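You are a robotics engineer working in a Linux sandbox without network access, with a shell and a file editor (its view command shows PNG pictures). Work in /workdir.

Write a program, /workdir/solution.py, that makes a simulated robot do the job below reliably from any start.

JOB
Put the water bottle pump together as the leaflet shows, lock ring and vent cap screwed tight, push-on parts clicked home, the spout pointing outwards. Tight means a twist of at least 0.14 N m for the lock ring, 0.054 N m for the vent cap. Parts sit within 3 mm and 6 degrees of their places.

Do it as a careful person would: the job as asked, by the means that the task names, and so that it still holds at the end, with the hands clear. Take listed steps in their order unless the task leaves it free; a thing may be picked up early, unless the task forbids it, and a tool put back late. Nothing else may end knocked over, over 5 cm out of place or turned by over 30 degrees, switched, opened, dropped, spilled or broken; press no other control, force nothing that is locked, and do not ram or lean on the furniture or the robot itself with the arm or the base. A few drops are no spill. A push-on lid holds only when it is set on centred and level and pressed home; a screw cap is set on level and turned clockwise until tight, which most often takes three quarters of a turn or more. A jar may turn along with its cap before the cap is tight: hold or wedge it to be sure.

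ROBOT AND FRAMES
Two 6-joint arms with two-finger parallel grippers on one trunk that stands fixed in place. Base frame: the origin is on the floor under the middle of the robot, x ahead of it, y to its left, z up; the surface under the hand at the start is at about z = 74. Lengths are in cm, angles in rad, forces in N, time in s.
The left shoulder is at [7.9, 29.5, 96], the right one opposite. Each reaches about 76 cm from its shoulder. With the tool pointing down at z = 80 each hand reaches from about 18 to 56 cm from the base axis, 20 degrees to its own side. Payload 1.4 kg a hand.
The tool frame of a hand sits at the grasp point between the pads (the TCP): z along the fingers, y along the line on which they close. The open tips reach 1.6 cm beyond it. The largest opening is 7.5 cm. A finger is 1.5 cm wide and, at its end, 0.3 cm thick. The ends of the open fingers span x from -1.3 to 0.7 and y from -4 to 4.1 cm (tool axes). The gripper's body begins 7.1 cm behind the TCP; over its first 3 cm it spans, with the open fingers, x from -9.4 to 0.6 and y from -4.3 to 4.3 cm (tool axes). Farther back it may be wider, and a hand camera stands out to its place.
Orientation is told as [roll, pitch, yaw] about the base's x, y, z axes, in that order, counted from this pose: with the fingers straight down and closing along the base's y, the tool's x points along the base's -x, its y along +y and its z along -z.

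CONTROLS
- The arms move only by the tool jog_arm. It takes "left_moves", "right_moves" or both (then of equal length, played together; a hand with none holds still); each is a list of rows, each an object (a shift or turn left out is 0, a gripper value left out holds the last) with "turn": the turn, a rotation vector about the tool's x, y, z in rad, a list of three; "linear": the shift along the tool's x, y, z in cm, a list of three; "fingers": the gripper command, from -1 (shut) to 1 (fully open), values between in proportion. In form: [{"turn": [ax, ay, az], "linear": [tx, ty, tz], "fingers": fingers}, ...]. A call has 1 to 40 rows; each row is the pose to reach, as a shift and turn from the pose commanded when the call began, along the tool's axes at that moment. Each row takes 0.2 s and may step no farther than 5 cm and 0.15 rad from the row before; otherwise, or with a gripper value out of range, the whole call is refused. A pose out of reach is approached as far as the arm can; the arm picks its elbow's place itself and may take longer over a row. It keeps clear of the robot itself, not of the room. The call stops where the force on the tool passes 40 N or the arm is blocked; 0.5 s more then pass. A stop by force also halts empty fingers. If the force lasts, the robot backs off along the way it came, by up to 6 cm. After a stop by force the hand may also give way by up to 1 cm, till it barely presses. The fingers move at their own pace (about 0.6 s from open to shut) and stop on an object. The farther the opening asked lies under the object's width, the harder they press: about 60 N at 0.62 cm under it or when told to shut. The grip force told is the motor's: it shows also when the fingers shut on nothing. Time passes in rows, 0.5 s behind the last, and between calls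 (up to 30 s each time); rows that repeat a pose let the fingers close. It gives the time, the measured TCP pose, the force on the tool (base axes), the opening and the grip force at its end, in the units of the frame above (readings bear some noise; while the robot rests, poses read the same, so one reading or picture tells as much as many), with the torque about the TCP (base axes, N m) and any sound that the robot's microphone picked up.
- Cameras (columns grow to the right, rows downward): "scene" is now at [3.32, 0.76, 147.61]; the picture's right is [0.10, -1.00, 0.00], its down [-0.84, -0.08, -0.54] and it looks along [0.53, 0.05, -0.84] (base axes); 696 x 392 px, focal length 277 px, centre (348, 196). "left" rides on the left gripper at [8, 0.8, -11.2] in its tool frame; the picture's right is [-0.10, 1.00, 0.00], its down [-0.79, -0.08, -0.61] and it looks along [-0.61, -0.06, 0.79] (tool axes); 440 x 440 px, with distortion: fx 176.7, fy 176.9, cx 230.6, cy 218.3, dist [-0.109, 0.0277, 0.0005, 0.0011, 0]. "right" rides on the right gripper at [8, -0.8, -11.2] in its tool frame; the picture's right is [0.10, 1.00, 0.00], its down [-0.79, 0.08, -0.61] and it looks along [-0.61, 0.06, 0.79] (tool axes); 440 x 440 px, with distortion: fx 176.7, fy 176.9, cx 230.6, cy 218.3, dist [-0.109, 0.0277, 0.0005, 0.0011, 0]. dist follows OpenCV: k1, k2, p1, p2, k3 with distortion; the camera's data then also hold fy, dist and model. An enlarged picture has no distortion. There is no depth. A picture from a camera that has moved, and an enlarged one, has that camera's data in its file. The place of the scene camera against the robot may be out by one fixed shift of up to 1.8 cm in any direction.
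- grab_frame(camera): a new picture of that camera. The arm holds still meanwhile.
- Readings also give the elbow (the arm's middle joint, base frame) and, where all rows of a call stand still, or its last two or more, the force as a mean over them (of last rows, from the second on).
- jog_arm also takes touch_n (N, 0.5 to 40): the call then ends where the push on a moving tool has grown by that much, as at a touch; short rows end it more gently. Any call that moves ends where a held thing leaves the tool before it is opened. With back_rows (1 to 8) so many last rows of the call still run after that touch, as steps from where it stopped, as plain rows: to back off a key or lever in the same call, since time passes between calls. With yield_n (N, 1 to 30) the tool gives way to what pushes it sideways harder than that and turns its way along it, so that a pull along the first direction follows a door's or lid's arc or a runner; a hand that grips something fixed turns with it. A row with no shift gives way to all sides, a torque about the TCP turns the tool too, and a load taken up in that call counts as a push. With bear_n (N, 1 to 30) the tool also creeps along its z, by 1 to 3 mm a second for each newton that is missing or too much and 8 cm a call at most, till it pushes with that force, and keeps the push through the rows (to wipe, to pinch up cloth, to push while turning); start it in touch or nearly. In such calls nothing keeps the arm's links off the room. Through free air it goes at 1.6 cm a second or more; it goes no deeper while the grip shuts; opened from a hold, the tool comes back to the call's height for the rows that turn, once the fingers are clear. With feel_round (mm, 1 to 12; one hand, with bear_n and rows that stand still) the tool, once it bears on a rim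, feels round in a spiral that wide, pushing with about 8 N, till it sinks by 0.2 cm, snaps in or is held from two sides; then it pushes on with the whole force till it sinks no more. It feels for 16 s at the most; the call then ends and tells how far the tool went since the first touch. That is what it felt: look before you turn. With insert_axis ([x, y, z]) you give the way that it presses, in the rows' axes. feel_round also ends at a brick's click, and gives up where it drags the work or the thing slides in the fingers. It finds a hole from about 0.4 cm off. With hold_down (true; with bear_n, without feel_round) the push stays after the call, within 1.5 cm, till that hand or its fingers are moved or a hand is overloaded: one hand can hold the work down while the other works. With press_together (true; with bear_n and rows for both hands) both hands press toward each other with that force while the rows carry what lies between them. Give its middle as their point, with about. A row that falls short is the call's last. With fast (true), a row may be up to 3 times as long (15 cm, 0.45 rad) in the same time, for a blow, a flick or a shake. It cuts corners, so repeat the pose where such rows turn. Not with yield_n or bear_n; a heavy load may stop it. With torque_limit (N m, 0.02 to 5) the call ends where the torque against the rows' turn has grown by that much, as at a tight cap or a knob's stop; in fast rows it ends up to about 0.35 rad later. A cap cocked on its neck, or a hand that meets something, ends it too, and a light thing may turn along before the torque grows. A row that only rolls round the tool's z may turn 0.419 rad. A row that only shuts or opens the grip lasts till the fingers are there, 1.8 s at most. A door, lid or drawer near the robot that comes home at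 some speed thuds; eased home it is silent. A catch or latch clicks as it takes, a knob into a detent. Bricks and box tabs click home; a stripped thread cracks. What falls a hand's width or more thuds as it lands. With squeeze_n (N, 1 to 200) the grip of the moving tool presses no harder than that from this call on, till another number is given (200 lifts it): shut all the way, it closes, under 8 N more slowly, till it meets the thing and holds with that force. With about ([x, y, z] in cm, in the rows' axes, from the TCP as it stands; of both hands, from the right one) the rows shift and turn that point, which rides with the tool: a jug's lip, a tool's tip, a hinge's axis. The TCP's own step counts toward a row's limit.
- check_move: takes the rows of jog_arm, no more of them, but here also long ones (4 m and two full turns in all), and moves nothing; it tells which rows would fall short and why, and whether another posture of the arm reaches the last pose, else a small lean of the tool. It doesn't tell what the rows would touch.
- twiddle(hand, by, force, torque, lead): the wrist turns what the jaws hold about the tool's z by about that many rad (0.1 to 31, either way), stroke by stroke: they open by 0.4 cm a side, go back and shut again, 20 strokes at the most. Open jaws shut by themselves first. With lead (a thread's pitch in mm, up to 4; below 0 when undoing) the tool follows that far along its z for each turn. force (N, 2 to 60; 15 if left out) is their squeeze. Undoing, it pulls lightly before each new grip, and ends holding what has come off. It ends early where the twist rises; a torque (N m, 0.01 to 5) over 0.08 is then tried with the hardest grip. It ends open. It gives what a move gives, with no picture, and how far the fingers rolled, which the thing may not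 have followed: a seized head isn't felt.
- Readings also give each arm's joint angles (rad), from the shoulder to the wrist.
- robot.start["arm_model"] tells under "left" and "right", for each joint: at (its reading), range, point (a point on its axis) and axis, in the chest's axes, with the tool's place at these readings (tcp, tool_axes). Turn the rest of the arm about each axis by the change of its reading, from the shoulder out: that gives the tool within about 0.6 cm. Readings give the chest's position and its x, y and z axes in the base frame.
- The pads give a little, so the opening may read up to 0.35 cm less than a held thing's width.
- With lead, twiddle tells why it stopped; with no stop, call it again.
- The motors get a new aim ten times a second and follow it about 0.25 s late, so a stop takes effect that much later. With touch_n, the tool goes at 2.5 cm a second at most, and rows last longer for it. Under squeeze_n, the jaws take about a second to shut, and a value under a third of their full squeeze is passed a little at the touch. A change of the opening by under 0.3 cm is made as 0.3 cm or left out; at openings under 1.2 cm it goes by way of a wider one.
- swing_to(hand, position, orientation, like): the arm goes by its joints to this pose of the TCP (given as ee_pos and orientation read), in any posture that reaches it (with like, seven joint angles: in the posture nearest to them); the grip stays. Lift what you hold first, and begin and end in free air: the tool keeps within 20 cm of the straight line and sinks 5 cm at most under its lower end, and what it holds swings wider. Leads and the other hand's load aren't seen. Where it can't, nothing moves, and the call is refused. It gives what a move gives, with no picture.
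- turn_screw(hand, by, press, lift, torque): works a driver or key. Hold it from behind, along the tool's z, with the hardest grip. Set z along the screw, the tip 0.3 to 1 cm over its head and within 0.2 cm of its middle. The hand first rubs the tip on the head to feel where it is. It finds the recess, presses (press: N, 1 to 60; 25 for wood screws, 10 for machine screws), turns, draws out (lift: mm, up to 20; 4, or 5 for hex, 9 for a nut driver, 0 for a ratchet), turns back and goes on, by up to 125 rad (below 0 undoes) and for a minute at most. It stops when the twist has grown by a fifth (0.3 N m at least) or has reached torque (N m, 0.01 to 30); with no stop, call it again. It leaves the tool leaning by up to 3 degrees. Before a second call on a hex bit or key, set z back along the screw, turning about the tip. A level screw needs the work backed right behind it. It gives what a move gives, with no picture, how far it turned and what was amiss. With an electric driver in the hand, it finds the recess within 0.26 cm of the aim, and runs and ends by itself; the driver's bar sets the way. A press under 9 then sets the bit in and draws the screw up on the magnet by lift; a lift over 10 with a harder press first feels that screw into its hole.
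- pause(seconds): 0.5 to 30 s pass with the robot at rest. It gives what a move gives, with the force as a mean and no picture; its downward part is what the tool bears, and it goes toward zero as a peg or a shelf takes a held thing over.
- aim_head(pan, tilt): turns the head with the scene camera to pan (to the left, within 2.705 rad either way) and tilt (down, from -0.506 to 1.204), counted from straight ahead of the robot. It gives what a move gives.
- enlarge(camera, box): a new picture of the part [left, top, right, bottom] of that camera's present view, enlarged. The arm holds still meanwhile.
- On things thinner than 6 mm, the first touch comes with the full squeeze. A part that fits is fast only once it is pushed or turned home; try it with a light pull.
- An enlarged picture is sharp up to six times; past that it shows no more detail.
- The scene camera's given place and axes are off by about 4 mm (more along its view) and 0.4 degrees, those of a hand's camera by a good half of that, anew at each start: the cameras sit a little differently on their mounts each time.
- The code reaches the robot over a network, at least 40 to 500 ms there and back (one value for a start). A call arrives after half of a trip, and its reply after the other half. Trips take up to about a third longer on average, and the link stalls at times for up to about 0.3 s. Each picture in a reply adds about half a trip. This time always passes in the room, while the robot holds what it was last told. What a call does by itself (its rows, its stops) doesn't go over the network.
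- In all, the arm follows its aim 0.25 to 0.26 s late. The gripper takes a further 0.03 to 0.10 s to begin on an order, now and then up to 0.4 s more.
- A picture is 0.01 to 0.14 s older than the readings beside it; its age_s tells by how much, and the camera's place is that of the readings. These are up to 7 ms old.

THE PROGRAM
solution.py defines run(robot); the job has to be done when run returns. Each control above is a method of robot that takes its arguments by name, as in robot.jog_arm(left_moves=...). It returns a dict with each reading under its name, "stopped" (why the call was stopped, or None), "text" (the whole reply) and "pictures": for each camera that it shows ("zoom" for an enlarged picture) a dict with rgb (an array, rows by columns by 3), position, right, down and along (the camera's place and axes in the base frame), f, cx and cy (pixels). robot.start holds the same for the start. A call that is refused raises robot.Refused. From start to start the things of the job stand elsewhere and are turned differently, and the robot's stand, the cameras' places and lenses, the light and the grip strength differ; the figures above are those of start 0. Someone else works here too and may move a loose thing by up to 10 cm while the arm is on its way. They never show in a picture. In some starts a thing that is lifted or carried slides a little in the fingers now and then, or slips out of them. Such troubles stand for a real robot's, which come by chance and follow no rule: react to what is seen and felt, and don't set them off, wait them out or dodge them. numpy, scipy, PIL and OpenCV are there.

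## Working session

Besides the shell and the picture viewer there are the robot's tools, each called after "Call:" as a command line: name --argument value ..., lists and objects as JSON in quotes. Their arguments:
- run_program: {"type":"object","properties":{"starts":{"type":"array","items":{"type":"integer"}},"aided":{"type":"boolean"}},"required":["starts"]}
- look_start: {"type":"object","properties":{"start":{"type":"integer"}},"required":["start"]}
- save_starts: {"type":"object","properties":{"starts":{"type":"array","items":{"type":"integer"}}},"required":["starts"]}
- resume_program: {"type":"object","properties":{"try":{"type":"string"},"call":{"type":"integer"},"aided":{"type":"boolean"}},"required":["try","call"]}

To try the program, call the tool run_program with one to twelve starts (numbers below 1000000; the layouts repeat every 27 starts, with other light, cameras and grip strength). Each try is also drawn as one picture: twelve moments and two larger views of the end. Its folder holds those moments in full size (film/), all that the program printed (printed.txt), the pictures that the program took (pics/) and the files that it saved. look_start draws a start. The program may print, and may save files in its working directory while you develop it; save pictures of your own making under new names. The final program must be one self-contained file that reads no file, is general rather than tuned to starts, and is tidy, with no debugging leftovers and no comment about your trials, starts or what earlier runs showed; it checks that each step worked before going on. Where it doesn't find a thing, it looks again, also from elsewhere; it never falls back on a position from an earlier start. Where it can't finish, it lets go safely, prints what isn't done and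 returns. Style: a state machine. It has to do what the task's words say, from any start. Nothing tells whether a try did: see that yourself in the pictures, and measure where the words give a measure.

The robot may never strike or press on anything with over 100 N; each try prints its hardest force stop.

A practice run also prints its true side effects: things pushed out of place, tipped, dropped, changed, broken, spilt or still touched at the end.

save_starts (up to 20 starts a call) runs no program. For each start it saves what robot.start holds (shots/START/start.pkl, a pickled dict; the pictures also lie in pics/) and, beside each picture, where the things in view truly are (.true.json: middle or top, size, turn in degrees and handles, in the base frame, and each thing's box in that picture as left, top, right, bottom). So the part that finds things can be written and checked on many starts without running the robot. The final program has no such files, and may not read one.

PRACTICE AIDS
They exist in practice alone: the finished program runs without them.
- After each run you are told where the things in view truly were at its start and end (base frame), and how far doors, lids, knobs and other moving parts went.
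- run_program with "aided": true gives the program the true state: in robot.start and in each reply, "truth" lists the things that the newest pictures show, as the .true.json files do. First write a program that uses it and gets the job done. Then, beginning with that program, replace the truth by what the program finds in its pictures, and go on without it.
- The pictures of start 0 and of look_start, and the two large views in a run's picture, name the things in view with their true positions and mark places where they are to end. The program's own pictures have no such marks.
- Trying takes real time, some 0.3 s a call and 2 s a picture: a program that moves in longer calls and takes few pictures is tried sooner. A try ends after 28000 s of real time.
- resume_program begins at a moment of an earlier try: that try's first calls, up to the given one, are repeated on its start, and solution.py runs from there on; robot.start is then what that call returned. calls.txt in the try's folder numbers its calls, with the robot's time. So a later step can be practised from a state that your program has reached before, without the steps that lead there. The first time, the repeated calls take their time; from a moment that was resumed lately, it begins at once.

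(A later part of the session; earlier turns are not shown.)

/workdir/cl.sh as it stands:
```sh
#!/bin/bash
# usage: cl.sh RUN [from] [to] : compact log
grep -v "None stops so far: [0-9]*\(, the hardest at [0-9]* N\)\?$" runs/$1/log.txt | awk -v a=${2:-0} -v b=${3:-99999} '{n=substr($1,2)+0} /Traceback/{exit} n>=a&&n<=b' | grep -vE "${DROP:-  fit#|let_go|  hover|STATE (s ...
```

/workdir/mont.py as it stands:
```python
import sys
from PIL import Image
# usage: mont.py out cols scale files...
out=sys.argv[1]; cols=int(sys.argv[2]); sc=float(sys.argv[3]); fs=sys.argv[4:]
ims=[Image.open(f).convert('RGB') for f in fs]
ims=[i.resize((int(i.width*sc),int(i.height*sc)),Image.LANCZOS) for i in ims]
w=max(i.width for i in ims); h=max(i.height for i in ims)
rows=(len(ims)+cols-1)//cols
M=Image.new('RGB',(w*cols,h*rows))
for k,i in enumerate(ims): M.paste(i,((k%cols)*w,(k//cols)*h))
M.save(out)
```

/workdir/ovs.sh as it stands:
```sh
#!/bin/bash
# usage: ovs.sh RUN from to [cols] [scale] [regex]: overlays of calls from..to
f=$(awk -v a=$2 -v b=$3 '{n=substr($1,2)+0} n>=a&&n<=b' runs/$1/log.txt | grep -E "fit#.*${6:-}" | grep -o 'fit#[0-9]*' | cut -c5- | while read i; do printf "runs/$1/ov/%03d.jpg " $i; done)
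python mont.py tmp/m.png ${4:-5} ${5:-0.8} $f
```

Call:
run_program --starts '[17,19,1,3,4,6,7,9]'

```text
start 17: the program ran to its end; ended at 1700 s after 976 calls; force stops 0; side effects: none; picture: runs/039_start17/film.png
truly, at the start (base frame, cm): pump body middle [46.7, 30.0, 76.9], turned -71.0 degrees; seal ring middle [30.5, 31.9, 74.4], turned -178.0 degrees; valve ball middle [35.8, 15.9, 75.2], turned -98.0 degrees; bellows middle [47.5, 14.1, 77.6], turned 60.0 degrees; valve cage middle [61.3, -6.7, 75.3], turned 156.0 degrees; lock ring middle [55.7, 5.2, 74.9], turned -135.0 degrees; vent cap middle [47.6, 0.2, 74.8], turned 27.0 degrees; riser pipe middle [37.7, 3.1, 74.8], turned 95.0 degrees; spout middle [32.6, -14.2, 74.8], turned 154.0 degrees; press top middle [55.0, -24.3, 75.0], turned -102.0 degrees; small dish middle [35.8, 15.9, 74.5], turned -98.0 degrees; new lamp disc middle [37.0, -45.0, 74.9], turned -90.0 degrees; frosted lens middle [47.0, -42.0, 74.8], turned -90.0 degrees; spot lamp base middle [44.0, -60.0, 76.9], turned -90.0 degrees; reflector middle [55.0, -48.0, 75.2], turned -90.0 degrees; burnt lamp disc middle [33.0, -70.0, 74.9], turned -90.0 degrees
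truly, at the end (base frame, cm): pump body middle [36.0, -6.7, 76.9], turned -50.0 degrees; seal ring middle [35.8, -6.6, 78.4], turned -172.0 degrees; valve ball middle [35.9, -6.6, 79.8], turned -11.0 degrees; bellows middle [35.9, -6.5, 82.4], turned 116.0 degrees; valve cage middle [35.9, -6.6, 80.1], turned -122.0 degrees; lock ring middle [35.9, -6.6, 79.3], turned -134.0 degrees; vent cap middle [32.8, -2.9, 78.0], turned 65.0 degrees; riser pipe middle [39.1, -10.4, 80.4], turned 145.0 degrees; spout middle [40.9, -12.6, 83.6], turned -51.0 degrees; press top middle [35.9, -6.5, 86.0], turned -68.0 degrees; new lamp disc middle [37.0, -45.0, 74.9], turned -90.0 degrees; frosted lens middle [47.0, -42.0, 74.8], turned -90.0 degrees; spot lamp base middle [44.0, -60.0, 76.9], turned -90.0 degrees; reflector middle [55.0, -48.0, 75.2], turned -90.0 degrees; small dish middle [35.8, 15.9, 74.5], turned -98.0 degrees; burnt lamp disc middle [33.0, -70.0, 74.9], turned -90.0 degrees
The pump is put together.

start 19: the program ran to its end; ended at 2035 s after 1036 calls; force stops 0; side effects: pump riser is still touched; picture: runs/039_start19/film.png
truly, at the start (base frame, cm): pump body middle [51.6, 0.3, 76.9], turned -79.0 degrees; seal ring middle [30.8, 0.9, 74.4], turned -43.0 degrees; valve ball middle [41.6, 18.0, 75.2], turned -88.0 degrees; bellows middle [38.4, 28.3, 77.6], turned 145.0 degrees; valve cage middle [41.6, 6.1, 75.3], turned 180.0 degrees; lock ring middle [52.3, 39.6, 74.9], turned -78.0 degrees; vent cap middle [42.0, -20.9, 74.8], turned 8.0 degrees; riser pipe middle [42.2, -5.6, 74.8], turned -147.0 degrees; spout middle [57.9, -16.0, 74.8], turned 142.0 degrees; press top middle [54.1, 15.3, 75.0], turned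 57.0 degrees; small dish middle [41.6, 18.0, 74.5], turned -88.0 degrees; new lamp disc middle [37.0, -45.0, 74.9], turned -90.0 degrees; frosted lens middle [47.0, -42.0, 74.8], turned -90.0 degrees
truly, at the end (base frame, cm): pump body middle [36.5, 6.7, 76.9], turned 51.0 degrees; seal ring middle [36.5, 6.5, 78.4], turned 97.0 degrees; valve ball middle [36.5, 6.5, 79.8], turned 113.0 degrees; bellows middle [36.4, 6.6, 82.4], turned 74.0 degrees; valve cage middle [36.5, 6.5, 80.1], turned 50.0 degrees; lock ring middle [36.5, 6.5, 79.3], turned -136.0 degrees; vent cap middle [33.4, 2.8, 78.0], turned 10.0 degrees; riser pipe middle [36.3, 0.6, 86.4], turned -120.0 degrees; spout middle [57.9, -16.0, 74.8], turned 142.0 degrees; press top middle [54.1, 15.3, 75.0], turned 57.0 degrees; small dish middle [41.6, 18.0, 74.5], turned -88.0 degrees; leaflet middle [75.8, 3.8, 87.3], turned -85.0 degrees; frosted lens middle [47.0, -42.0, 74.8], turned -90.0 degrees
fetch: the right arm can't go straight there
fetch: the left arm fell short by 0.6 cm and 0.017 rad
fetch: the riser pipe is not where it was
fetch: the riser pipe is not where it was
fetch: the riser pipe is not where it was
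EXC py", line 2430, in work
    state = state() if self.visits <= PATIENCE else self.give_up()
            ~~~~~^^
  File "solution.py", line 2701, in g
    if D.troubles.count(D.troubles[-1])>TROUBLES: raise TooLong()
                                                  ^^^^^^^^^^^^^^^
<run_path>.TooLong

start 1: the program ran to its end; ended at 1923 s after 1035 calls; force stops 0; side effects: none; picture: runs/039_start1/film.png
truly, at the start (base frame, cm): pump body middle [45.3, -16.1, 76.9], turned 131.0 degrees; seal ring middle [64.8, 40.1, 74.4], turned 133.0 degrees; valve ball middle [43.4, 19.9, 75.2], turned -92.0 degrees; bellows middle [41.9, 27.5, 77.6], turned -28.0 degrees; valve cage middle [36.7, 13.2, 75.3], turned -28.0 degrees; lock ring middle [60.0, 15.1, 74.9], turned 115.0 degrees; vent cap middle [57.4, -8.0, 74.8], turned 135.0 degrees; riser pipe middle [40.8, -4.0, 74.8], turned -178.0 degrees; spout middle [44.9, 7.3, 74.8], turned -85.0 degrees; press top middle [51.9, 3.5, 75.0], turned 115.0 degrees; new lamp disc middle [42.0, -45.0, 74.9], turned -90.0 degrees; small dish middle [43.4, 19.9, 74.5], turned -92.0 degrees; frosted lens middle [52.0, -42.0, 74.8], turned -90.0 degrees
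truly, at the end (base frame, cm): pump body middle [42.0, -17.5, 76.9], turned -65.0 degrees; seal ring middle [41.9, -17.3, 78.4], turned -80.0 degrees; valve ball middle [41.9, -17.3, 79.8], turned 1.0 degrees; bellows middle [41.9, -17.4, 82.4], turned -155.0 degrees; valve cage middle [41.9, -17.3, 80.1], turned -155.0 degrees; lock ring middle [41.9, -17.3, 79.3], turned -34.0 degrees; vent cap middle [39.9, -13.0, 78.0], turned -94.0 degrees; riser pipe middle [44.0, -21.9, 80.4], turned 162.0 degrees; spout middle [45.2, -24.5, 83.6], turned -66.0 degrees; press top middle [41.9, -17.4, 86.0], turned 125.0 degrees; new lamp disc middle [42.0, -45.0, 74.9], turned -90.0 degrees; frosted lens middle [52.0, -42.0, 74.8], turned -90.0 degrees; small dish middle [43.4, 19.9, 74.5], turned -92.0 degrees; spot lamp base middle [49.0, -60.0, 76.9], turned -90.0 degrees; reflector middle [60.0, -48.0, 75.2], turned -90.0 degrees; burnt lamp disc middle [38.0, -70.0, 74.9], turned -90.0 degrees
The pump is put together.

start 3: the program ran to its end; ended at 2174 s after 1185 calls; force stops 0; side effects: none; picture: runs/039_start3/film.png
truly, at the start (base frame, cm): pump body middle [57.2, -11.5, 76.9], turned -100.0 degrees; seal ring middle [57.4, 22.6, 74.4], turned -174.0 degrees; valve ball middle [52.2, 9.3, 75.2], turned -110.0 degrees; bellows middle [47.0, -2.7, 77.6], turned -46.0 degrees; valve cage middle [41.3, 25.8, 75.3], turned -157.0 degrees; lock ring middle [39.9, 15.4, 74.9], turned 31.0 degrees; vent cap middle [50.7, -22.8, 74.8], turned 163.0 degrees; riser pipe middle [60.3, -22.4, 74.8], turned -171.0 degrees; spout middle [37.9, -19.3, 74.8], turned 53.0 degrees; press top middle [65.5, 7.8, 75.0], turned 9.0 degrees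; small dish middle [52.2, 9.3, 74.5], turned -110.0 degrees
truly, at the end (base frame, cm): pump body middle [40.7, -4.6, 76.9], turned -44.0 degrees; valve ball middle [40.6, -4.5, 79.8], turned -55.0 degrees; bellows middle [40.6, -4.4, 82.4], turned 31.0 degrees; valve cage middle [40.6, -4.5, 80.1], turned 160.0 degrees; lock ring middle [40.6, -4.5, 79.3], turned 177.0 degrees; vent cap middle [37.2, -1.1, 78.0], turned 105.0 degrees; riser pipe middle [44.1, -8.0, 80.4], turned 152.0 degrees; spout middle [46.2, -10.0, 83.6], turned -45.0 degrees; press top middle [40.6, -4.4, 86.0], turned -30.0 degrees; new lamp disc middle [42.0, -55.0, 74.9], turned -90.0 degrees; frosted lens middle [52.0, -52.0, 74.8], turned -90.0 degrees
fetch: the vent cap is not where it was
The pump is put together.

start 4: the program ran to its end; ended at 282 s after 200 calls; force stops 0; side effects: none; picture: runs/039_start4/film.png
truly, at the start (base frame, cm): pump body middle [49.0, 1.0, 76.9], turned -107.0 degrees; seal ring middle [38.4, 16.1, 74.4], turned 26.0 degrees; valve ball middle [48.7, 23.0, 75.2], turned -87.0 degrees; bellows middle [46.3, 34.7, 77.6], turned 109.0 degrees; valve cage middle [56.4, 14.1, 75.3], turned 126.0 degrees; lock ring middle [60.9, 23.2, 74.9], turned -9.0 degrees; vent cap middle [50.7, -24.2, 74.8], turned 116.0 degrees; riser pipe middle [37.4, 4.4, 74.8], turned -163.0 degrees; spout middle [42.4, -14.5, 74.8], turned 122.0 degrees; press top middle [45.8, 14.3, 75.0], turned -167.0 degrees; small dish middle [48.7, 23.0, 74.5], turned -87.0 degrees
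truly, at the end (base frame, cm): pump body middle [36.2, -22.9, 76.9], turned 88.0 degrees; seal ring middle [36.3, -23.0, 78.4], turned 27.0 degrees; valve ball middle [48.7, 23.0, 75.2], turned -87.0 degrees; bellows middle [46.3, 34.7, 77.6], turned 109.0 degrees; valve cage middle [56.4, 14.1, 75.3], turned 126.0 degrees; lock ring middle [60.9, 23.2, 74.9], turned -9.0 degrees; vent cap middle [50.7, -24.2, 74.8], turned 116.0 degrees; riser pipe middle [37.4, 4.6, 74.8], turned 124.0 degrees; spout middle [42.4, -14.5, 74.8], turned 122.0 degrees; press top middle [45.8, 14.3, 75.0], turned -167.0 degrees; new lamp disc middle [42.0, -45.0, 74.9], turned -90.0 degrees; frosted lens middle [52.0, -42.0, 74.8], turned -90.0 degrees; small dish middle [48.7, 23.0, 74.5], turned -87.0 degrees; spot lamp base middle [49.0, -60.0, 76.9], turned -90.0 degrees; reflector middle [60.0, -48.0, 75.2], turned -90.0 degrees; burnt lamp disc middle [38.0, -70.0, 74.9], turned -90.0 degrees
check: the seal ring is not where it was
fetch: no way to bring the seal ring
fetch: no way to bring the seal ring
fetch: no way to bring the seal ring
EXC py", line 2430, in work
    state = state() if self.visits <= PATIENCE else self.give_up()
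            ~~~~~^^
  File "solution.py", line 2701, in g
    if D.troubles.count(D.troubles[-1])>TROUBLES: raise TooLong()
                                                  ^^^^^^^^^^^^^^^
<run_path>.TooLong

start 6: the program ran to its end; ended at 2063 s after 1103 calls; force stops 0; side effects: none; picture: runs/039_start6/film.png
truly, at the start (base frame, cm): pump body middle [52.9, -11.8, 76.9], turned -3.0 degrees; seal ring middle [65.4, 22.5, 74.4], turned -108.0 degrees; valve ball middle [54.1, 13.1, 75.2], turned -92.0 degrees; bellows middle [62.6, -7.6, 77.6], turned 6.0 degrees; valve cage middle [53.4, 36.3, 75.3], turned 79.0 degrees; lock ring middle [61.7, -0.3, 74.9], turned -101.0 degrees; vent cap middle [36.6, 15.1, 74.8], turned 117.0 degrees; riser pipe middle [64.8, 12.6, 74.8], turned -88.0 degrees; spout middle [39.8, -22.7, 74.8], turned -146.0 degrees; press top middle [39.8, -0.4, 75.0], turned 161.0 degrees; new lamp disc middle [42.0, -50.0, 74.9], turned -90.0 degrees; small dish middle [54.1, 13.1, 74.5], turned -92.0 degrees; frosted lens middle [52.0, -47.0, 74.8], turned -90.0 degrees; spot lamp base middle [49.0, -65.0, 76.9], turned -90.0 degrees; burnt lamp disc middle [38.0, -75.0, 74.9], turned -90.0 degrees; reflector middle [60.0, -53.0, 75.2], turned -90.0 degrees
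truly, at the end (base frame, cm): pump body middle [40.2, 15.0, 76.9], turned 64.0 degrees; seal ring middle [40.3, 14.9, 78.4], turned -14.0 degrees; valve ball middle [40.2, 14.9, 79.8], turned -34.0 degrees; bellows middle [40.2, 14.9, 82.4], turned 178.0 degrees; valve cage middle [40.2, 14.9, 80.1], turned 12.0 degrees; lock ring middle [40.2, 14.9, 79.3], turned 67.0 degrees; vent cap middle [38.1, 10.6, 78.0], turned 61.0 degrees; riser pipe middle [42.3, 19.4, 80.4], turned -156.0 degrees; spout middle [43.6, 22.0, 83.6], turned 64.0 degrees; press top middle [40.2, 14.9, 86.0], turned -132.0 degrees; new lamp disc middle [42.0, -50.0, 74.9], turned -90.0 degrees; frosted lens middle [52.0, -47.0, 74.8], turned -90.0 degrees; spot lamp base middle [49.0, -65.0, 76.9], turned -90.0 degrees; reflector middle [60.0, -53.0, 75.2], turned -90.0 degrees
The pump is put together.

start 7: the program ran to its end; ended at 2367 s after 1223 calls; force stops 0; side effects: none; picture: runs/039_start7/film.png
truly, at the start (base frame, cm): pump body middle [39.2, 2.4, 76.9], turned -96.0 degrees; seal ring middle [57.6, 17.1, 74.4], turned 57.0 degrees; valve ball middle [53.7, 9.0, 75.2], turned -117.0 degrees; bellows middle [48.4, -12.7, 77.6], turned 12.0 degrees; valve cage middle [65.1, 4.8, 75.3], turned 35.0 degrees; lock ring middle [59.7, -0.4, 74.9], turned -48.0 degrees; vent cap middle [52.8, -22.3, 74.8], turned -82.0 degrees; riser pipe middle [35.4, -29.3, 74.8], turned -114.0 degrees; spout middle [25.4, -12.2, 74.8], turned -43.0 degrees; press top middle [36.0, -11.4, 75.0], turned 50.0 degrees; reflector middle [15.6, -48.1, 75.2], turned -135.0 degrees; frosted lens middle [14.1, -38.2, 74.8], turned -135.0 degrees; leaflet middle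 [21.8, -71.3, 87.3], turned -135.0 degrees; spot lamp base middle [-0.7, -48.8, 76.9], turned -135.0 degrees; louvre middle [-1.4, -66.5, 74.8], turned -135.0 degrees; back door middle [32.9, 85.4, 101.9], turned to 91.0 degrees (shut 0.0, open 92.0)
truly, at the end (base frame, cm): pump body middle [37.7, 2.7, 76.9], turned 43.0 degrees; bellows middle [37.7, 2.6, 82.4], turned 124.0 degrees; lock ring middle [37.6, 2.6, 79.3], turned 4.0 degrees; vent cap middle [34.1, -0.7, 78.0], turned -161.0 degrees; riser pipe middle [41.3, 6.0, 80.4], turned -153.0 degrees; spout middle [43.4, 7.9, 83.6], turned 43.0 degrees; press top middle [37.7, 2.6, 86.0], turned 34.0 degrees; leaflet middle [21.8, -71.3, 87.3], turned -135.0 degrees; spot lamp base middle [-0.7, -48.8, 76.9], turned -135.0 degrees
truly, parts that move: back door turns from 0 (shut) to 92 (open) degrees: 91 at the start, 91 to 91 on the way, 91 at the end
fetch: the seal ring is not where it was
fetch: the left arm doesn't go where it is sent
fit: the pump body is not where it was
The pump is put together.

start 9: the program ran to its end; ended at 2187 s after 1049 calls; force stops 0; side effects: none; picture: runs/039_start9/film.png
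truly, at the start (base frame, cm): pump body middle [51.0, -16.8, 76.9], turned 178.0 degrees; seal ring middle [36.5, -7.1, 74.4], turned -153.0 degrees; valve ball middle [30.7, 1.5, 75.2], turned -74.0 degrees; bellows middle [48.6, -2.8, 77.6], turned -86.0 degrees; valve cage middle [60.0, 13.2, 75.3], turned 158.0 degrees; lock ring middle [46.9, 18.5, 74.9], turned -165.0 degrees; vent cap middle [38.3, 10.1, 74.8], turned 50.0 degrees; riser pipe middle [52.0, 4.1, 74.8], turned -98.0 degrees; spout middle [48.1, -27.0, 74.8], turned 73.0 degrees; press top middle [34.0, -21.5, 75.0], turned 21.0 degrees; small dish middle [30.7, 1.5, 74.5], turned -74.0 degrees; new lamp disc middle [37.0, -50.0, 74.9], turned -90.0 degrees; frosted lens middle [47.0, -47.0, 74.8], turned -90.0 degrees
truly, at the end (base frame, cm): pump body middle [42.5, -8.0, 76.9], turned -44.0 degrees; seal ring middle [42.4, -7.8, 78.4], turned -43.0 degrees; valve ball middle [42.4, -7.9, 79.8], turned -43.0 degrees; bellows middle [42.4, -7.9, 82.4], turned 113.0 degrees; valve cage middle [42.4, -7.9, 80.1], turned 160.0 degrees; lock ring middle [42.4, -7.9, 79.3], turned 47.0 degrees; vent cap middle [39.0, -4.6, 78.0], turned -101.0 degrees; riser pipe middle [46.0, -11.4, 80.4], turned 151.0 degrees; spout middle [48.1, -13.3, 83.6], turned -43.0 degrees; press top middle [42.4, -7.9, 86.0], turned 97.0 degrees; new lamp disc middle [37.0, -50.0, 74.9], turned -90.0 degrees; frosted lens middle [47.0, -47.0, 74.8], turned -90.0 degrees; spot lamp base middle [44.0, -65.0, 76.9], turned -90.0 degrees; reflector middle [55.0, -53.0, 75.2], turned -90.0 degrees
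The pump is put together.
```

```bash
cd /workdir; DROP='let_go|  hover|station|  descend' W=170 ./cl.sh 039_start4 85 200 | cut -c1-150; ./ovs.sh 039_start4 100 185 6 0.8 seal
```

```text
85 fit#55 l seal ring 0.67 559 [ 0.44 -0.13 -0.6 ] [ 1.7 -4.3 -0.1]
93 STATE survey seal ring
96 fit#56 s seal ring 0.79 170 [-0.52  0.09 -0.13] [0.  0.1 0. ]
97 fit#57 s dish 0.73 128 [-0.11 -0.06  0.15] [ 0.2 -0.2 -0.3]
97 fit#58 s valve cage 0.77 98 [-0.   -0.01 -0.  ] [ 0. -0.  0.]
98 fit#59 s lock ring 0.90 139 [-0.06 -0.02  0.08] [ 0.1 -0.1 -0. ]
99 fit#60 s vent cap 0.91 39 [ 0.01  0.   -0.03] [-0. -0. -0.]
99 fit#61 s press top 0.86 174 [-0.05 -0.01  0.11] [ 0.1 -0.2  0.4]
99 fit#62 s spout 0.69 135 [ 0.07 -0.03 -0.14] [ 0.3 -0.   0. ]
99 fit#63 s bellows 0.81 244 [-0.11 -0.08  0.16] [0.  0.1 0.3]
100 fit#64 s pump body 0.81 494 [-0.03  0.    0.05] [-0.1  0.2 -0. ]
100 fit#65 s riser pipe 0.65 113 [-0.04  0.13 -0.02] [ 0.  -0.1  0.5]
100 STATE fetch seal ring
100 take seal ring right 0.00
102 fit#66 r seal ring 0.80 516 [ 0.03  0.   -0.02] [ 0.2 -0.1  0. ]
106 fit#67 r seal ring 0.81 630 [-0.01  0.04 -0.02] [ 0.2 -0.1  0. ]
109 STATE fit seal ring
110 land right 
111 fit#68 r pump body 0.72 695 [-0.05  0.08  0.07] [-0.   0.3  0.4]
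112 fit#69 r seal ring 0.60 541 [ 0.45  0.04 -0.5 ] [ 0.5 -4.1  0. ]
122 fit#70 r pump body 0.72 584 [ 0.   -0.06  0.09] [-0.3  0.1 -0.2]
123 fit#71 r seal ring 0.56 531 [ 0.04  0.07 -0.06] [-0.  -0.3 -0. ]
124 fit#72 s pump body 0.71 365 [-0.02  0.    0.03] [ 0.1  0.2 -0. ]
125 fit#73 s seal ring 0.69 117 [-0.27 -0.12  0.39] [ 1.8  5.4 -2. ]
134 fit#74 r pump body 0.73 565 [0.04 0.01 0.05] [0.  0.2 0.1]
135 fit#75 r seal ring 0.52 542 [ 0.35  0.02 -0.38] [-1.1 -4.6 -0.9]
144 fit#76 r pump body 0.71 593 [-0.01  0.01  0.06] [-0.   0.   0.1]
145 fit#77 r seal ring 0.56 536 [ 0.04  0.01 -0.07] [-0.1 -0.3 -0. ]
149 fit#78 r pump body 0.72 582 [-0.07 -0.04  0.07] [ 0.   0.1 -0. ]
150 fit#79 r seal ring 0.56 529 [ 0.    0.06 -0.02] [ 0.2 -0.2  0. ]
152 fit#80 r pump body 0.71 575 [ 0.02 -0.05  0.05] [ 0.1 -0.  -0.1]
153 fit#81 r seal ring 0.55 536 [-0.02 -0.    0.01] [-0.   0.2  0. ]
154 leave right
156 STATE check seal ring
157 fit#82 r pump body 0.63 740 [-0.11 -0.02  0.01] [0.2 0.2 0. ]
158 fit#83 r seal ring 0.73 625 [-0.4   0.07  1.59] [ 2.   8.3 -0. ]
160 fit#84 r pump body 0.66 670 [ 0.07 -0.    0.07] [ 0.2 -0.   0.1]
161 fit#85 r seal ring 0.74 583 [-0.   -0.02  0.07] [ 0.1  0.1 -0. ]
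161 inspect right seal ring -> True
161 off seat 0.37 1.54 0.147 clicked False
161 STATE mend seal ring
161 centre right seal ring
163 fit#86 r pump body 0.70 540 [ 0.   -0.1  -0.02] [-0.2  0.3 -0.2]
166 fit#87 r pump body 0.70 639 [ 0.04  0.07 -0.01] [-0.1 -0.   0.1]
171 STATE check seal ring
172 fit#88 r pump body 0.16 762 [-0.11 -0.14 -0.11] [-0.   0.2  1.7]
174 fit#89 r pump body 0.20 771 [-0.61 -0.11 -0.  ] [ 0.3 -0.4  0.9]
174 inspect right seal ring -> False
174 TROUBLE Lost('the seal ring is not where it was') check
174 STATE recover seal ring
175 STATE survey seal ring
177 fit#90 s dish 0.73 128 [-0.08 -0.04  0.12] [ 0.2 -0.2 -0.2]
177 fit#91 s valve cage 0.78 98 [-0.   -0.01 -0.  ] [ 0. -0.  0.]
178 fit#92 s lock ring 0.91 139 [-0.04 -0.02  0.05] [ 0.  -0.1 -0. ]
179 fit#93 s vent cap 0.91 39 [ 0.    0.01 -0.02] [-0. -0. -0.]
179 fit#94 s press top 0.86 174 [-0.03 -0.01  0.08] [ 0.1 -0.2  0.4]
179 fit#95 s spout 0.70 134 [ 0.07 -0.02 -0.12] [0.3 0.1 0.1]
179 fit#96 s bellows 0.81 244 [-0.09 -0.06  0.12] [0.  0.1 0.2]
180 fit#97 s pump body 0.27 500 [-1.1  -0.03 -0.04] [0.1 0.  3.3]
181 fit#98 s riser pipe 0.63 113 [-0.02  0.08 -0.02] [ 0.  -0.1  0.5]
181 fit#99 s seal ring 0.55 161 [-0.13  0.09  0.15] [-0.2 -0.2  0.7]
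181 search seal ring   -> True
182 fit#100 s pump body 0.78 499 [-0.02  0.    0.02] [-0.1  0.2 -0. ]
182 search pump body   -> True
182 STATE fetch seal ring
182 move seal ring  
182 move seal ring 
182 TROUBLE Setback('no way to bring the seal ring') bring < fetch
182 STATE recover seal ring
182 STATE survey seal ring
184 fit#101 s dish 0.73 128 [-0.07 -0.04  0.1 ] [ 0.2 -0.2 -0.2]
184 fit#102 s valve cage 0.78 98 [-0.01 -0.01  0.  ] [ 0. -0.  0.]
185 fit#103 s lock ring 0.90 139 [-0.03 -0.01  0.04] [ 0.  -0.1  0. ]
186 fit#104 s vent cap 0.91 39 [ 0.    0.01 -0.02] [-0. -0. -0.]
186 fit#105 s press top 0.86 174 [-0.03 -0.    0.06] [ 0.1 -0.2  0.3]
186 fit#106 s spout 0.71 134 [ 0.06 -0.02 -0.11] [0.3 0.1 0.1]
186 fit#107 s bellows 0.81 244 [-0.07 -0.05  0.1 ] [0.  0.1 0.2]
187 fit#108 s pump body 0.77 509 [-0.03  0.    0.03] [-0.1  0.3 -0. ]
188 fit#109 s riser pipe 0.63 113 [ 0.01  0.01 -0.02] [ 0. -0. -0.]
188 STATE fetch seal ring
188 move seal ring  
188 move seal ring 
188 TROUBLE Setback('no way to bring the seal ring') bring < fetch
188 STATE recover seal ring
188 STATE survey seal ring
190 fit#110 s dish 0.73 128 [-0.06 -0.03  0.09] [ 0.1 -0.2 -0.2]
190 fit#111 s valve cage 0.77 98 [-0.   -0.01 -0.  ] [ 0. -0.  0.]
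191 fit#112 s lock ring 0.90 139 [-0.02 -0.01  0.03] [ 0.  -0.1 -0. ]
192 fit#113 s vent cap 0.91 39 [ 0.    0.   -0.02] [-0. -0. -0.]
192 fit#114 s press top 0.87 174 [-0.02 -0.    0.06] [ 0.1 -0.2  0.3]
192 fit#115 s spout 0.71 134 [ 0.06 -0.01 -0.11] [0.2 0.1 0.1]
192 fit#116 s bellows 0.81 244 [-0.07 -0.05  0.1 ] [0.  0.1 0.3]
193 fit#117 s pump body 0.77 502 [-0.02 -0.    0.02] [-0.2  0.2 -0. ]
194 fit#118 s riser pipe 0.64 113 [ 0.01  0.   -0.02] [ 0.  -0.  -0.2]
194 STATE fetch seal ring
194 move seal ring  
194 move seal ring 
194 TROUBLE Setback('no way to bring the seal ring') bring < fetch
194 STATE recover seal ring
194 STATE survey seal ring
196 fit#119 s dish 0.73 128 [-0.06 -0.03  0.08] [ 0.1 -0.2 -0.1]
196 fit#120 s valve cage 0.77 98 [-0.   -0.01 -0.  ] [ 0. -0.  0.]
197 fit#121 s lock ring 0.91 139 [-0.02 -0.01  0.03] [ 0.  -0.1 -0. ]
198 fit#122 s vent cap 0.91 39 [ 0.    0.   -0.02] [-0. -0. -0.]
198 fit#123 s press top 0.87 174 [-0.02 -0.    0.05] [ 0.1 -0.2  0.3]
198 fit#124 s spout 0.70 134 [ 0.06 -0.01 -0.11] [0.3 0.1 0.1]
198 fit#125 s bellows 0.81 244 [-0.07 -0.05  0.09] [0.  0.1 0.2]
199 fit#126 s pump body 0.77 505 [-0.02 -0.    0.02] [-0.2  0.2 -0. ]
200 fit#127 s riser pipe 0.64 113 [ 0.01  0.01 -0.02] [ 0.  -0.   0.2]
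200 STATE fetch seal ring
200 move seal ring  
200 move seal ring 
200 TROUBLE Setback('no way to bring the seal ring') bring < fetch
```

View /workdir/tmp/m.png

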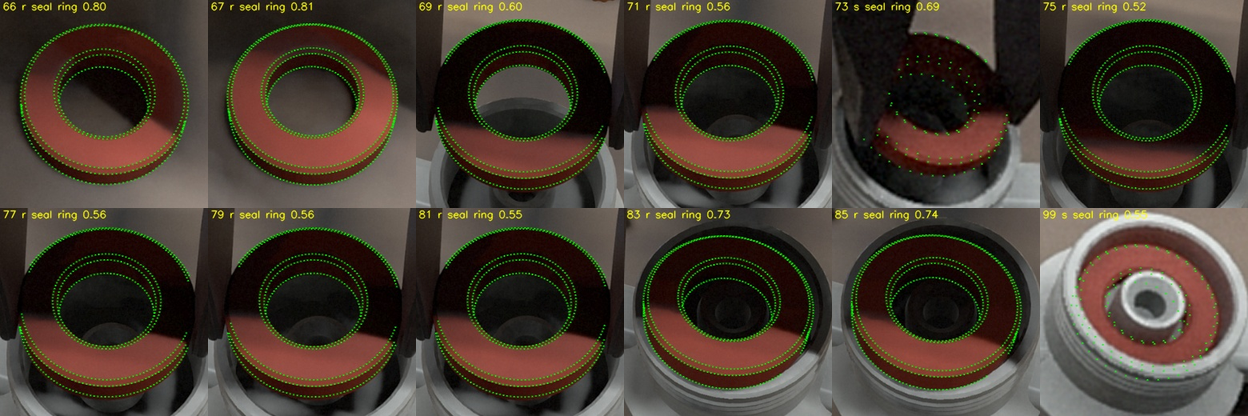

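```bash
cd /workdir && for r in runs/03[679]_*; do echo -n "$(basename $r): "; awk '/STATE fit seal/{f=1} /STATE advance/{exit} f&&/fit#.*seal ring/{n++; if(n==1||$4=="s"&&!s++)printf "%s ", $0} f&&/off seat/{printf " || %s %s %s",$5,$6,$7}' $r/log.txt | sed -E 's/\[[0-9]+ [0-9]+\] +fit#[0-9]+ //g; s/seal ring //g; s/ +/ /g'; echo; done
```

```text
036_start10: l 0.65 583 [-0.01 0.37 -0.61] [ 4.2 -0.9 0.3] s 0.71 83 [-0.1 -0.19 0.24] [-1.3 2.7 -0.7] || 0.15 -0.04 0.017
036_start11: r 0.60 544 [ 0.71 0.27 -0.54] [ 1.2 -3.8 -0. ] s 0.67 129 [-0.23 -0.21 0.32] [ 1.5 5.2 -2.2] || 0.19 0.01 0.029
036_start12: r 0.59 557 [ 0.53 0.2 -0.52] [ 1.3 -3.6 -0.1] s 0.69 137 [-0.2 -0.23 0.35] [ 1.2 5.5 -2.5] || 0.50 1.59 0.164 || 0.11 -0.05 0.006
036_start14: r 0.54 549 [ 0.63 0.15 -0.74] [-0.6 -5.7 -0.4] s 0.69 146 [-0.4 -0.26 0.66] [ 2. 7.2 -4.1] || 0.56 1.61 0.174 || 0.08 -0.02 0.005
036_start15: l 0.60 531 [ 1. 0.06 -0.52] [ 0.5 -3.9 -0.1] s 0.58 117 [-0.51 0.09 0.43] [-2.3 4. 2. ] || 0.51 1.44 0.172 || 0.11 -0.05 0.014
036_start16: r 0.61 560 [-0.12 -0.4 -0.54] [-4.3 1.3 -0. ] s 0.74 72 [0.1 0.39 0.53] [5.8 0. 1.3] || 0.12 -0.16 0.006
036_start8: 
036_start9: r 0.67 541 [ 1.02 0.17 -0.17] [ 0.5 -3.4 0. ] s 0.64 170 [-0.3 -0.15 0.2 ] [ 2. 3.5 -1.9] || 0.68 1.63 0.185 || 0.13 0.01 0.007
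037_start0: l 0.68 539 [ 0.51 -0.39 -0.25] [-1.7 -2.3 -0. ] s 0.71 146 [-0.25 0.31 0.3 ] [-0.8 3.6 1.9] || 0.39 1.50 0.153 || 0.04 -0.09 0.003
037_start12: r 0.57 546 [ 0.84 0.38 -0.43] [ 1. -5. -0.3] s 0.66 130 [-0.25 -0.27 0.45] [ 0.6 6.5 -3. ] || 0.45 1.57 0.161 || 0.09 -0.02 0.008
037_start17: l 0.59 524 [ 0.6 -0.14 -0.6 ] [ 0.5 -4.1 0.1] s 0.73 152 [-0.25 0.16 0.37] [-3.9 4.7 2.7] || 0.39 1.56 0.154 || 0.10 -0.06 0.016
037_start18: l 0.62 548 [ 0.64 -0.09 -0.53] [-0.4 -4.5 0.1] s 0.67 125 [-0.23 0.16 0.39] [-2.4 5.1 2.3] || 0.51 1.60 0.175 || 0.07 -0.07 0.012
037_start19: r 0.63 537 [ 0.75 0.4 -0.38] [ 2. -3.9 0. ] s 0.69 123 [-0.21 -0.21 0.3 ] [ 1.1 5.5 -2.4] || 0.38 1.44 0.157 || 0.07 -0.03 0.011
037_start2: l 0.65 583 [-0.05 0.25 -0.22] [ 3.5 -1.7 -0.1] s 0.71 101 [-0.08 -0.24 0.1 ] [-5.3 4.4 -0.6] || 0.10 -0.07 0.004
037_start5: r 0.58 539 [ 0.45 0.31 -0.63] [ 2.6 -3.3 0.1] s 0.72 116 [-0.26 -0.26 0.52] [-0. 5.8 -2.2] || 0.06 -0.08 0.022
037_start8: l 0.62 543 [ 0.86 -0.04 -0.62] [ 0.3 -5. -0. ] s 0.74 134 [-0.2 0.12 0.32] [-2.9 5.1 2.3] || 0.39 1.56 0.149 || 0.11 -0.08 0.002
039_start1: r 0.69 568 [ 0.37 0.07 -0.19] [ 0.2 -2.3 0. ] s 0.70 171 [-0.08 -0.1 0.07] [ 1.5 2.7 -0.4] || 0.04 -0.02 0.014
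039_start17: l 0.60 521 [ 0.7 -0.12 -0.53] [ 0.4 -4.1 0.1] s 0.70 126 [-0.35 0.13 0.47] [-3.1 4.5 2. ] || 0.00 0.00 0.000 || 0.03 -0.02 0.023
039_start19: r 0.63 535 [ 0.31 0.17 -0.44] [ 2.2 -2.3 0. ] s 0.61 93 [-0.21 -0.34 0.41] [-0.8 4. -0.8] || 0.16 0.02 0.023
039_start3: l 0.66 543 [ 0.87 -0.2 -0.37] [-0.6 -3.9 -0.1] s 0.65 147 [-0.38 0.18 0.4 ] [-2.1 4.3 2.3] || 0.34 1.49 0.146 || 0.01 -0.04 0.012
039_start4: r 0.60 541 [ 0.45 0.04 -0.5 ] [ 0.5 -4.1 0. ] s 0.69 117 [-0.27 -0.12 0.39] [ 1.8 5.4 -2. ] || 0.37 1.54 0.147
039_start6: r 0.67 572 [-0.15 0.28 -0.36] [ 2.4 0.5 -0.1] s 0.00 0 [0. 0. 0.] [0. 0. 0.] || 0.12 -0.02 0.009
039_start7: r 0.61 549 [ 0.59 0.56 -0.04] [ 1.6 -1.6 -0. ] s 0.57 105 [-0.19 -0.25 0.17] [-0.4 3.3 -1.4] || 0.00 0.00 0.000 || 0.06 0.02 0.033
039_start9: r 0.69 557 [ 0.62 0.07 -0.3 ] [ 0.4 -1.9 -0. ] s 0.68 170 [-0.15 -0.13 0.03] [ 1.8 2.3 -1.2] || 0.00 -0.00 0.000 || 0.10 -0.02 0.005
```

```bash
cd /workdir && W=190 ./cl.sh 039_start19 | grep -A60 'STATE advance vent' ; for r in 3 7; do grep -B7 TROUBLE runs/039_start$r/log.txt | cut -c1-190 | grep -v "stops so far"; done
```

```text
841 STATE advance vent cap
852 move pump body 
852 take pump body right 0.00
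860 put_down right 
874 take riser pipe right 0.45
885 hand_over right
889 take riser pipe left 0.00
890 REPLY jog_arm None left hand out of reach, approached as far as the arm can: row 12 (row 12: the arm would meet the other arm; short by 0.6 cm and 0.017 rad)
890 TROUBLE Setback('the left arm fell short by 0.6 cm and 0.017 rad') run < follow < travel < reach < take < hand_over < bring < fetch
890 STATE recover riser pipe
897 put_away right
897 put_down right 
913 take riser pipe right 0.45
921 hand_over right
925 take riser pipe left 0.00
927 TROUBLE Lost('the riser pipe is not where it was') reach < take < hand_over < bring < fetch
927 STATE recover riser pipe
933 put_away right
933 put_down right 
948 take riser pipe right 0.45
959 hand_over right
963 take riser pipe left 0.00
965 TROUBLE Lost('the riser pipe is not where it was') reach < take < hand_over < bring < fetch
965 STATE recover riser pipe
971 put_away right
971 put_down right 
987 take riser pipe right 0.67
995 hand_over right
999 take riser pipe left 0.00
1001 TROUBLE Lost('the riser pipe is not where it was') reach < take < hand_over < bring < fetch
1001 STATE recover riser pipe
1007 put_away right
1007 put_down right 
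1021 take riser pipe right 0.45
1031 hand_over right
1035 take riser pipe left 0.00
1036 REPLY jog_arm None left hand out of reach, approached as far as the arm can: row 12 (row 12: the arm would meet the other arm; short by 0.5 cm and 0.0 rad)
1036 TROUBLE Setback('the left arm fell short by 0.5 cm and 0.0 rad') run < follow < travel < reach < take < hand_over < bring < fetch
[667 1236]   fit#195 s spout 0.77 177 [ 0.1  -0.05 -0.2 ] [-0.2  0.2 -0.1]
[668 1236]   fit#196 s pump body 0.78 650 [-0.09 -0.04  0.09] [-0.3  0.7 -0.2]
[669 1236]   fit#197 s riser pipe 0.74 122 [ 0.03 -0.02 -0.05] [-0.   0.3 -0.1]
[669 1236] STATE fetch vent cap real 979
[669 1236]  station vent cap -> left
[669 1236]  take vent cap left 0.00
[671 1241]   fit#198 l vent cap 0.20 109 [ 1.93 -0.74  0.  ] [-0.1 -0.2 -0. ]
[671 1241] TROUBLE Lost('the vent cap is not where it was') reach < take < pick < bring < fetch
[45 56]   fit#40 s riser pipe 0.76 117 [ 0.15 -0.1  -0.14] [ 0.1  0.  -1. ]
[45 56] STATE fetch seal ring real 31
[45 56]  station seal ring -> left right
[45 56]  take seal ring left 0.00
[47 62]   fit#41 l seal ring 0.82 500 [ 0.75 -0.45 -0.14] [ 1.  -0.2  0.3]
[56 83]   hover l 8 calls; miss [-0.13  0.27  0.07] [-0.   1.3  0.2] up 23 lag [  2  27 -29  19  10   4]
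[57 83]   fit#42 l seal ring 0.12 645 [-0.02  0.01 -0.01] [ 0.2  0.2 -0.3]
[57 83] TROUBLE Lost('the seal ring is not where it was') reach < take < pick < bring < fetch
--
[1098 2154]   fit#334 s dish 0.68 111 [-0.01 -0.01  0.01] [ 0. -0. -0.]
[1099 2154]   fit#335 s press top 0.93 195 [-0.01  0.    0.02] [-0.1 -0.1 -0.2]
[1100 2154]   fit#336 s pump body 0.73 744 [-0.    0.05 -0.08] [ 0.2  0.4 -0.1]
[1100 2154] STATE fetch press top real 1941
[1100 2154]  station press top -> left
[1100 2154]  take press top left 0.00
[1102 2160]   fit#337 l press top 0.87 430 [0.11 0.03 0.01] [-0.3 -0.  -1.2]
[1109 2176] TROUBLE Setback("the left arm doesn't go where it is sent") hover < hover_ < reach < take < pick < bring < fetch
--
[1124 2200]   fit#342 l press top 0.82 629 [-0.12 -0.13 -0.01] [-0.3  0.1 -0.7]
[1127 2207]   hover l 3 calls; miss [-0.05  0.07  0.04] [ 0.1  0.7 -0.3] up 29 lag [ 6 26  8 -4  9  6]
[1128 2208]   descend [-0.15  0.16 -0.38  0.31 -0.31  0.2 ] F [ -7.   8.   4. -11.   5.  -2.]
[1130 2212] STATE fit press top real 1958
[1131 2214]  engage left 
[1131 2214]  land left 
[1132 2214]   fit#343 l pump body 0.44 527 [-0.04 -0.12 -0.01] [-0.2 -0.4  0.3]
[1132 2214] TROUBLE Lost('the pump body is not where it was') look < land < engage < set_on < fit
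```

```bash
cd /workdir && grep -B3 "go straight" runs/039_start19/log.txt | cut -c1-200; DROP='let_go|station|STATE|hover|descend| s [a-z ]+ 0\.[6-9]' W=150 ./cl.sh 039_start19 880 1003 | grep -E "riser|TROUBLE" | grep -v take; ./ovs.sh 039_start19 920 1001 7 0.75 'riser'
```

```text
[46 58]  move pump body 6.88  3.05 7.35  3.03 7.87  3.07
[46 58]  take pump body right 0.40
[48 70]   fit#39 r pump body 0.75 659 [1.32 0.67 1.12] [ 0.7 -2.1  0. ]
[48 70] TROUBLE Setback("the right arm can't go straight there") slide_to < reach < take < pick < move < station < fetch
880 fit#257 r riser pipe 0.63 385 [ 0.01 -0.11 -0.12] [ 0.9  0.3 -0.5]
886 fit#258 r riser pipe 0.81 327 [-0.14 -0.06  0.05] [1.5 0.3 0.5]
888 fit#259 r riser pipe 0.74 304 [0.22 0.05 0.18] [ 0.1 -1.2  0.4]
889 fit#260 s riser pipe 0.00 0 [0. 0. 0.] [0. 0. 0.]
899 fit#265 r riser pipe 0.40 293 [ 0.08  0.34 -0.11] [-0.9 -1.   2.6]
915 fit#271 r riser pipe 0.63 267 [ 0.06 -0.04  0.02] [0.7 0.2 0.2]
918 fit#272 r riser pipe 0.61 386 [-0.18 -0.   -0.07] [ 0.1  0.1 -0.5]
922 fit#273 r riser pipe 0.83 318 [-0.07 -0.08  0.01] [ 0.1 -0.1  0.4]
924 fit#274 r riser pipe 0.78 312 [-0.   -0.03 -0.01] [-0.  -0.6  0.2]
925 fit#275 s riser pipe 0.00 0 [0. 0. 0.] [0. 0. 0.]
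927 fit#276 l riser pipe 0.14 17 [0.03 0.03 0.05] [-3.8  4.  -0.2]
935 fit#281 r riser pipe 0.39 296 [ 0.15  0.17 -0.03] [-1.  -0.9  2.4]
950 fit#287 r riser pipe 0.65 271 [-0.04  0.02 -0.01] [0.6 0.2 0.4]
953 fit#288 r riser pipe 0.61 339 [-0.03 -0.06 -0.08] [0.2 0.1 0.4]
960 fit#289 r riser pipe 0.87 315 [-0.13 -0.1  -0.06] [ 0.3  0.1 -0.1]
962 fit#290 r riser pipe 0.71 296 [ 0.21 -0.02  0.15] [-0.1 -1.2  0.5]
963 fit#291 s riser pipe 0.00 0 [0. 0. 0.] [0. 0. 0.]
965 fit#292 l riser pipe 0.10 32 [0.1  0.09 0.08] [-6.3  6.8 -0.4]
973 fit#297 r riser pipe 0.36 324 [0.04 0.45 0.16] [7.  0.8 1.7]
989 fit#303 r riser pipe 0.73 264 [ 0.01 -0.05 -0.07] [0.2 0.1 0.5]
992 fit#304 r riser pipe 0.82 356 [-0.02  0.02 -0.04] [0.5 0.2 0.4]
996 fit#305 r riser pipe 0.80 338 [-0.34 -0.14 -0.15] [-0.1 -0.6  1.8]
998 fit#306 r riser pipe 0.72 318 [ 0.05 -0.02  0.04] [-0.5 -1.1  0.5]
999 fit#307 s riser pipe 0.00 0 [0. 0. 0.] [0. 0. 0.]
1001 fit#308 l riser pipe 0.12 15 [0.01 0.03 0.01] [-3.1  2.3  0.4]
```

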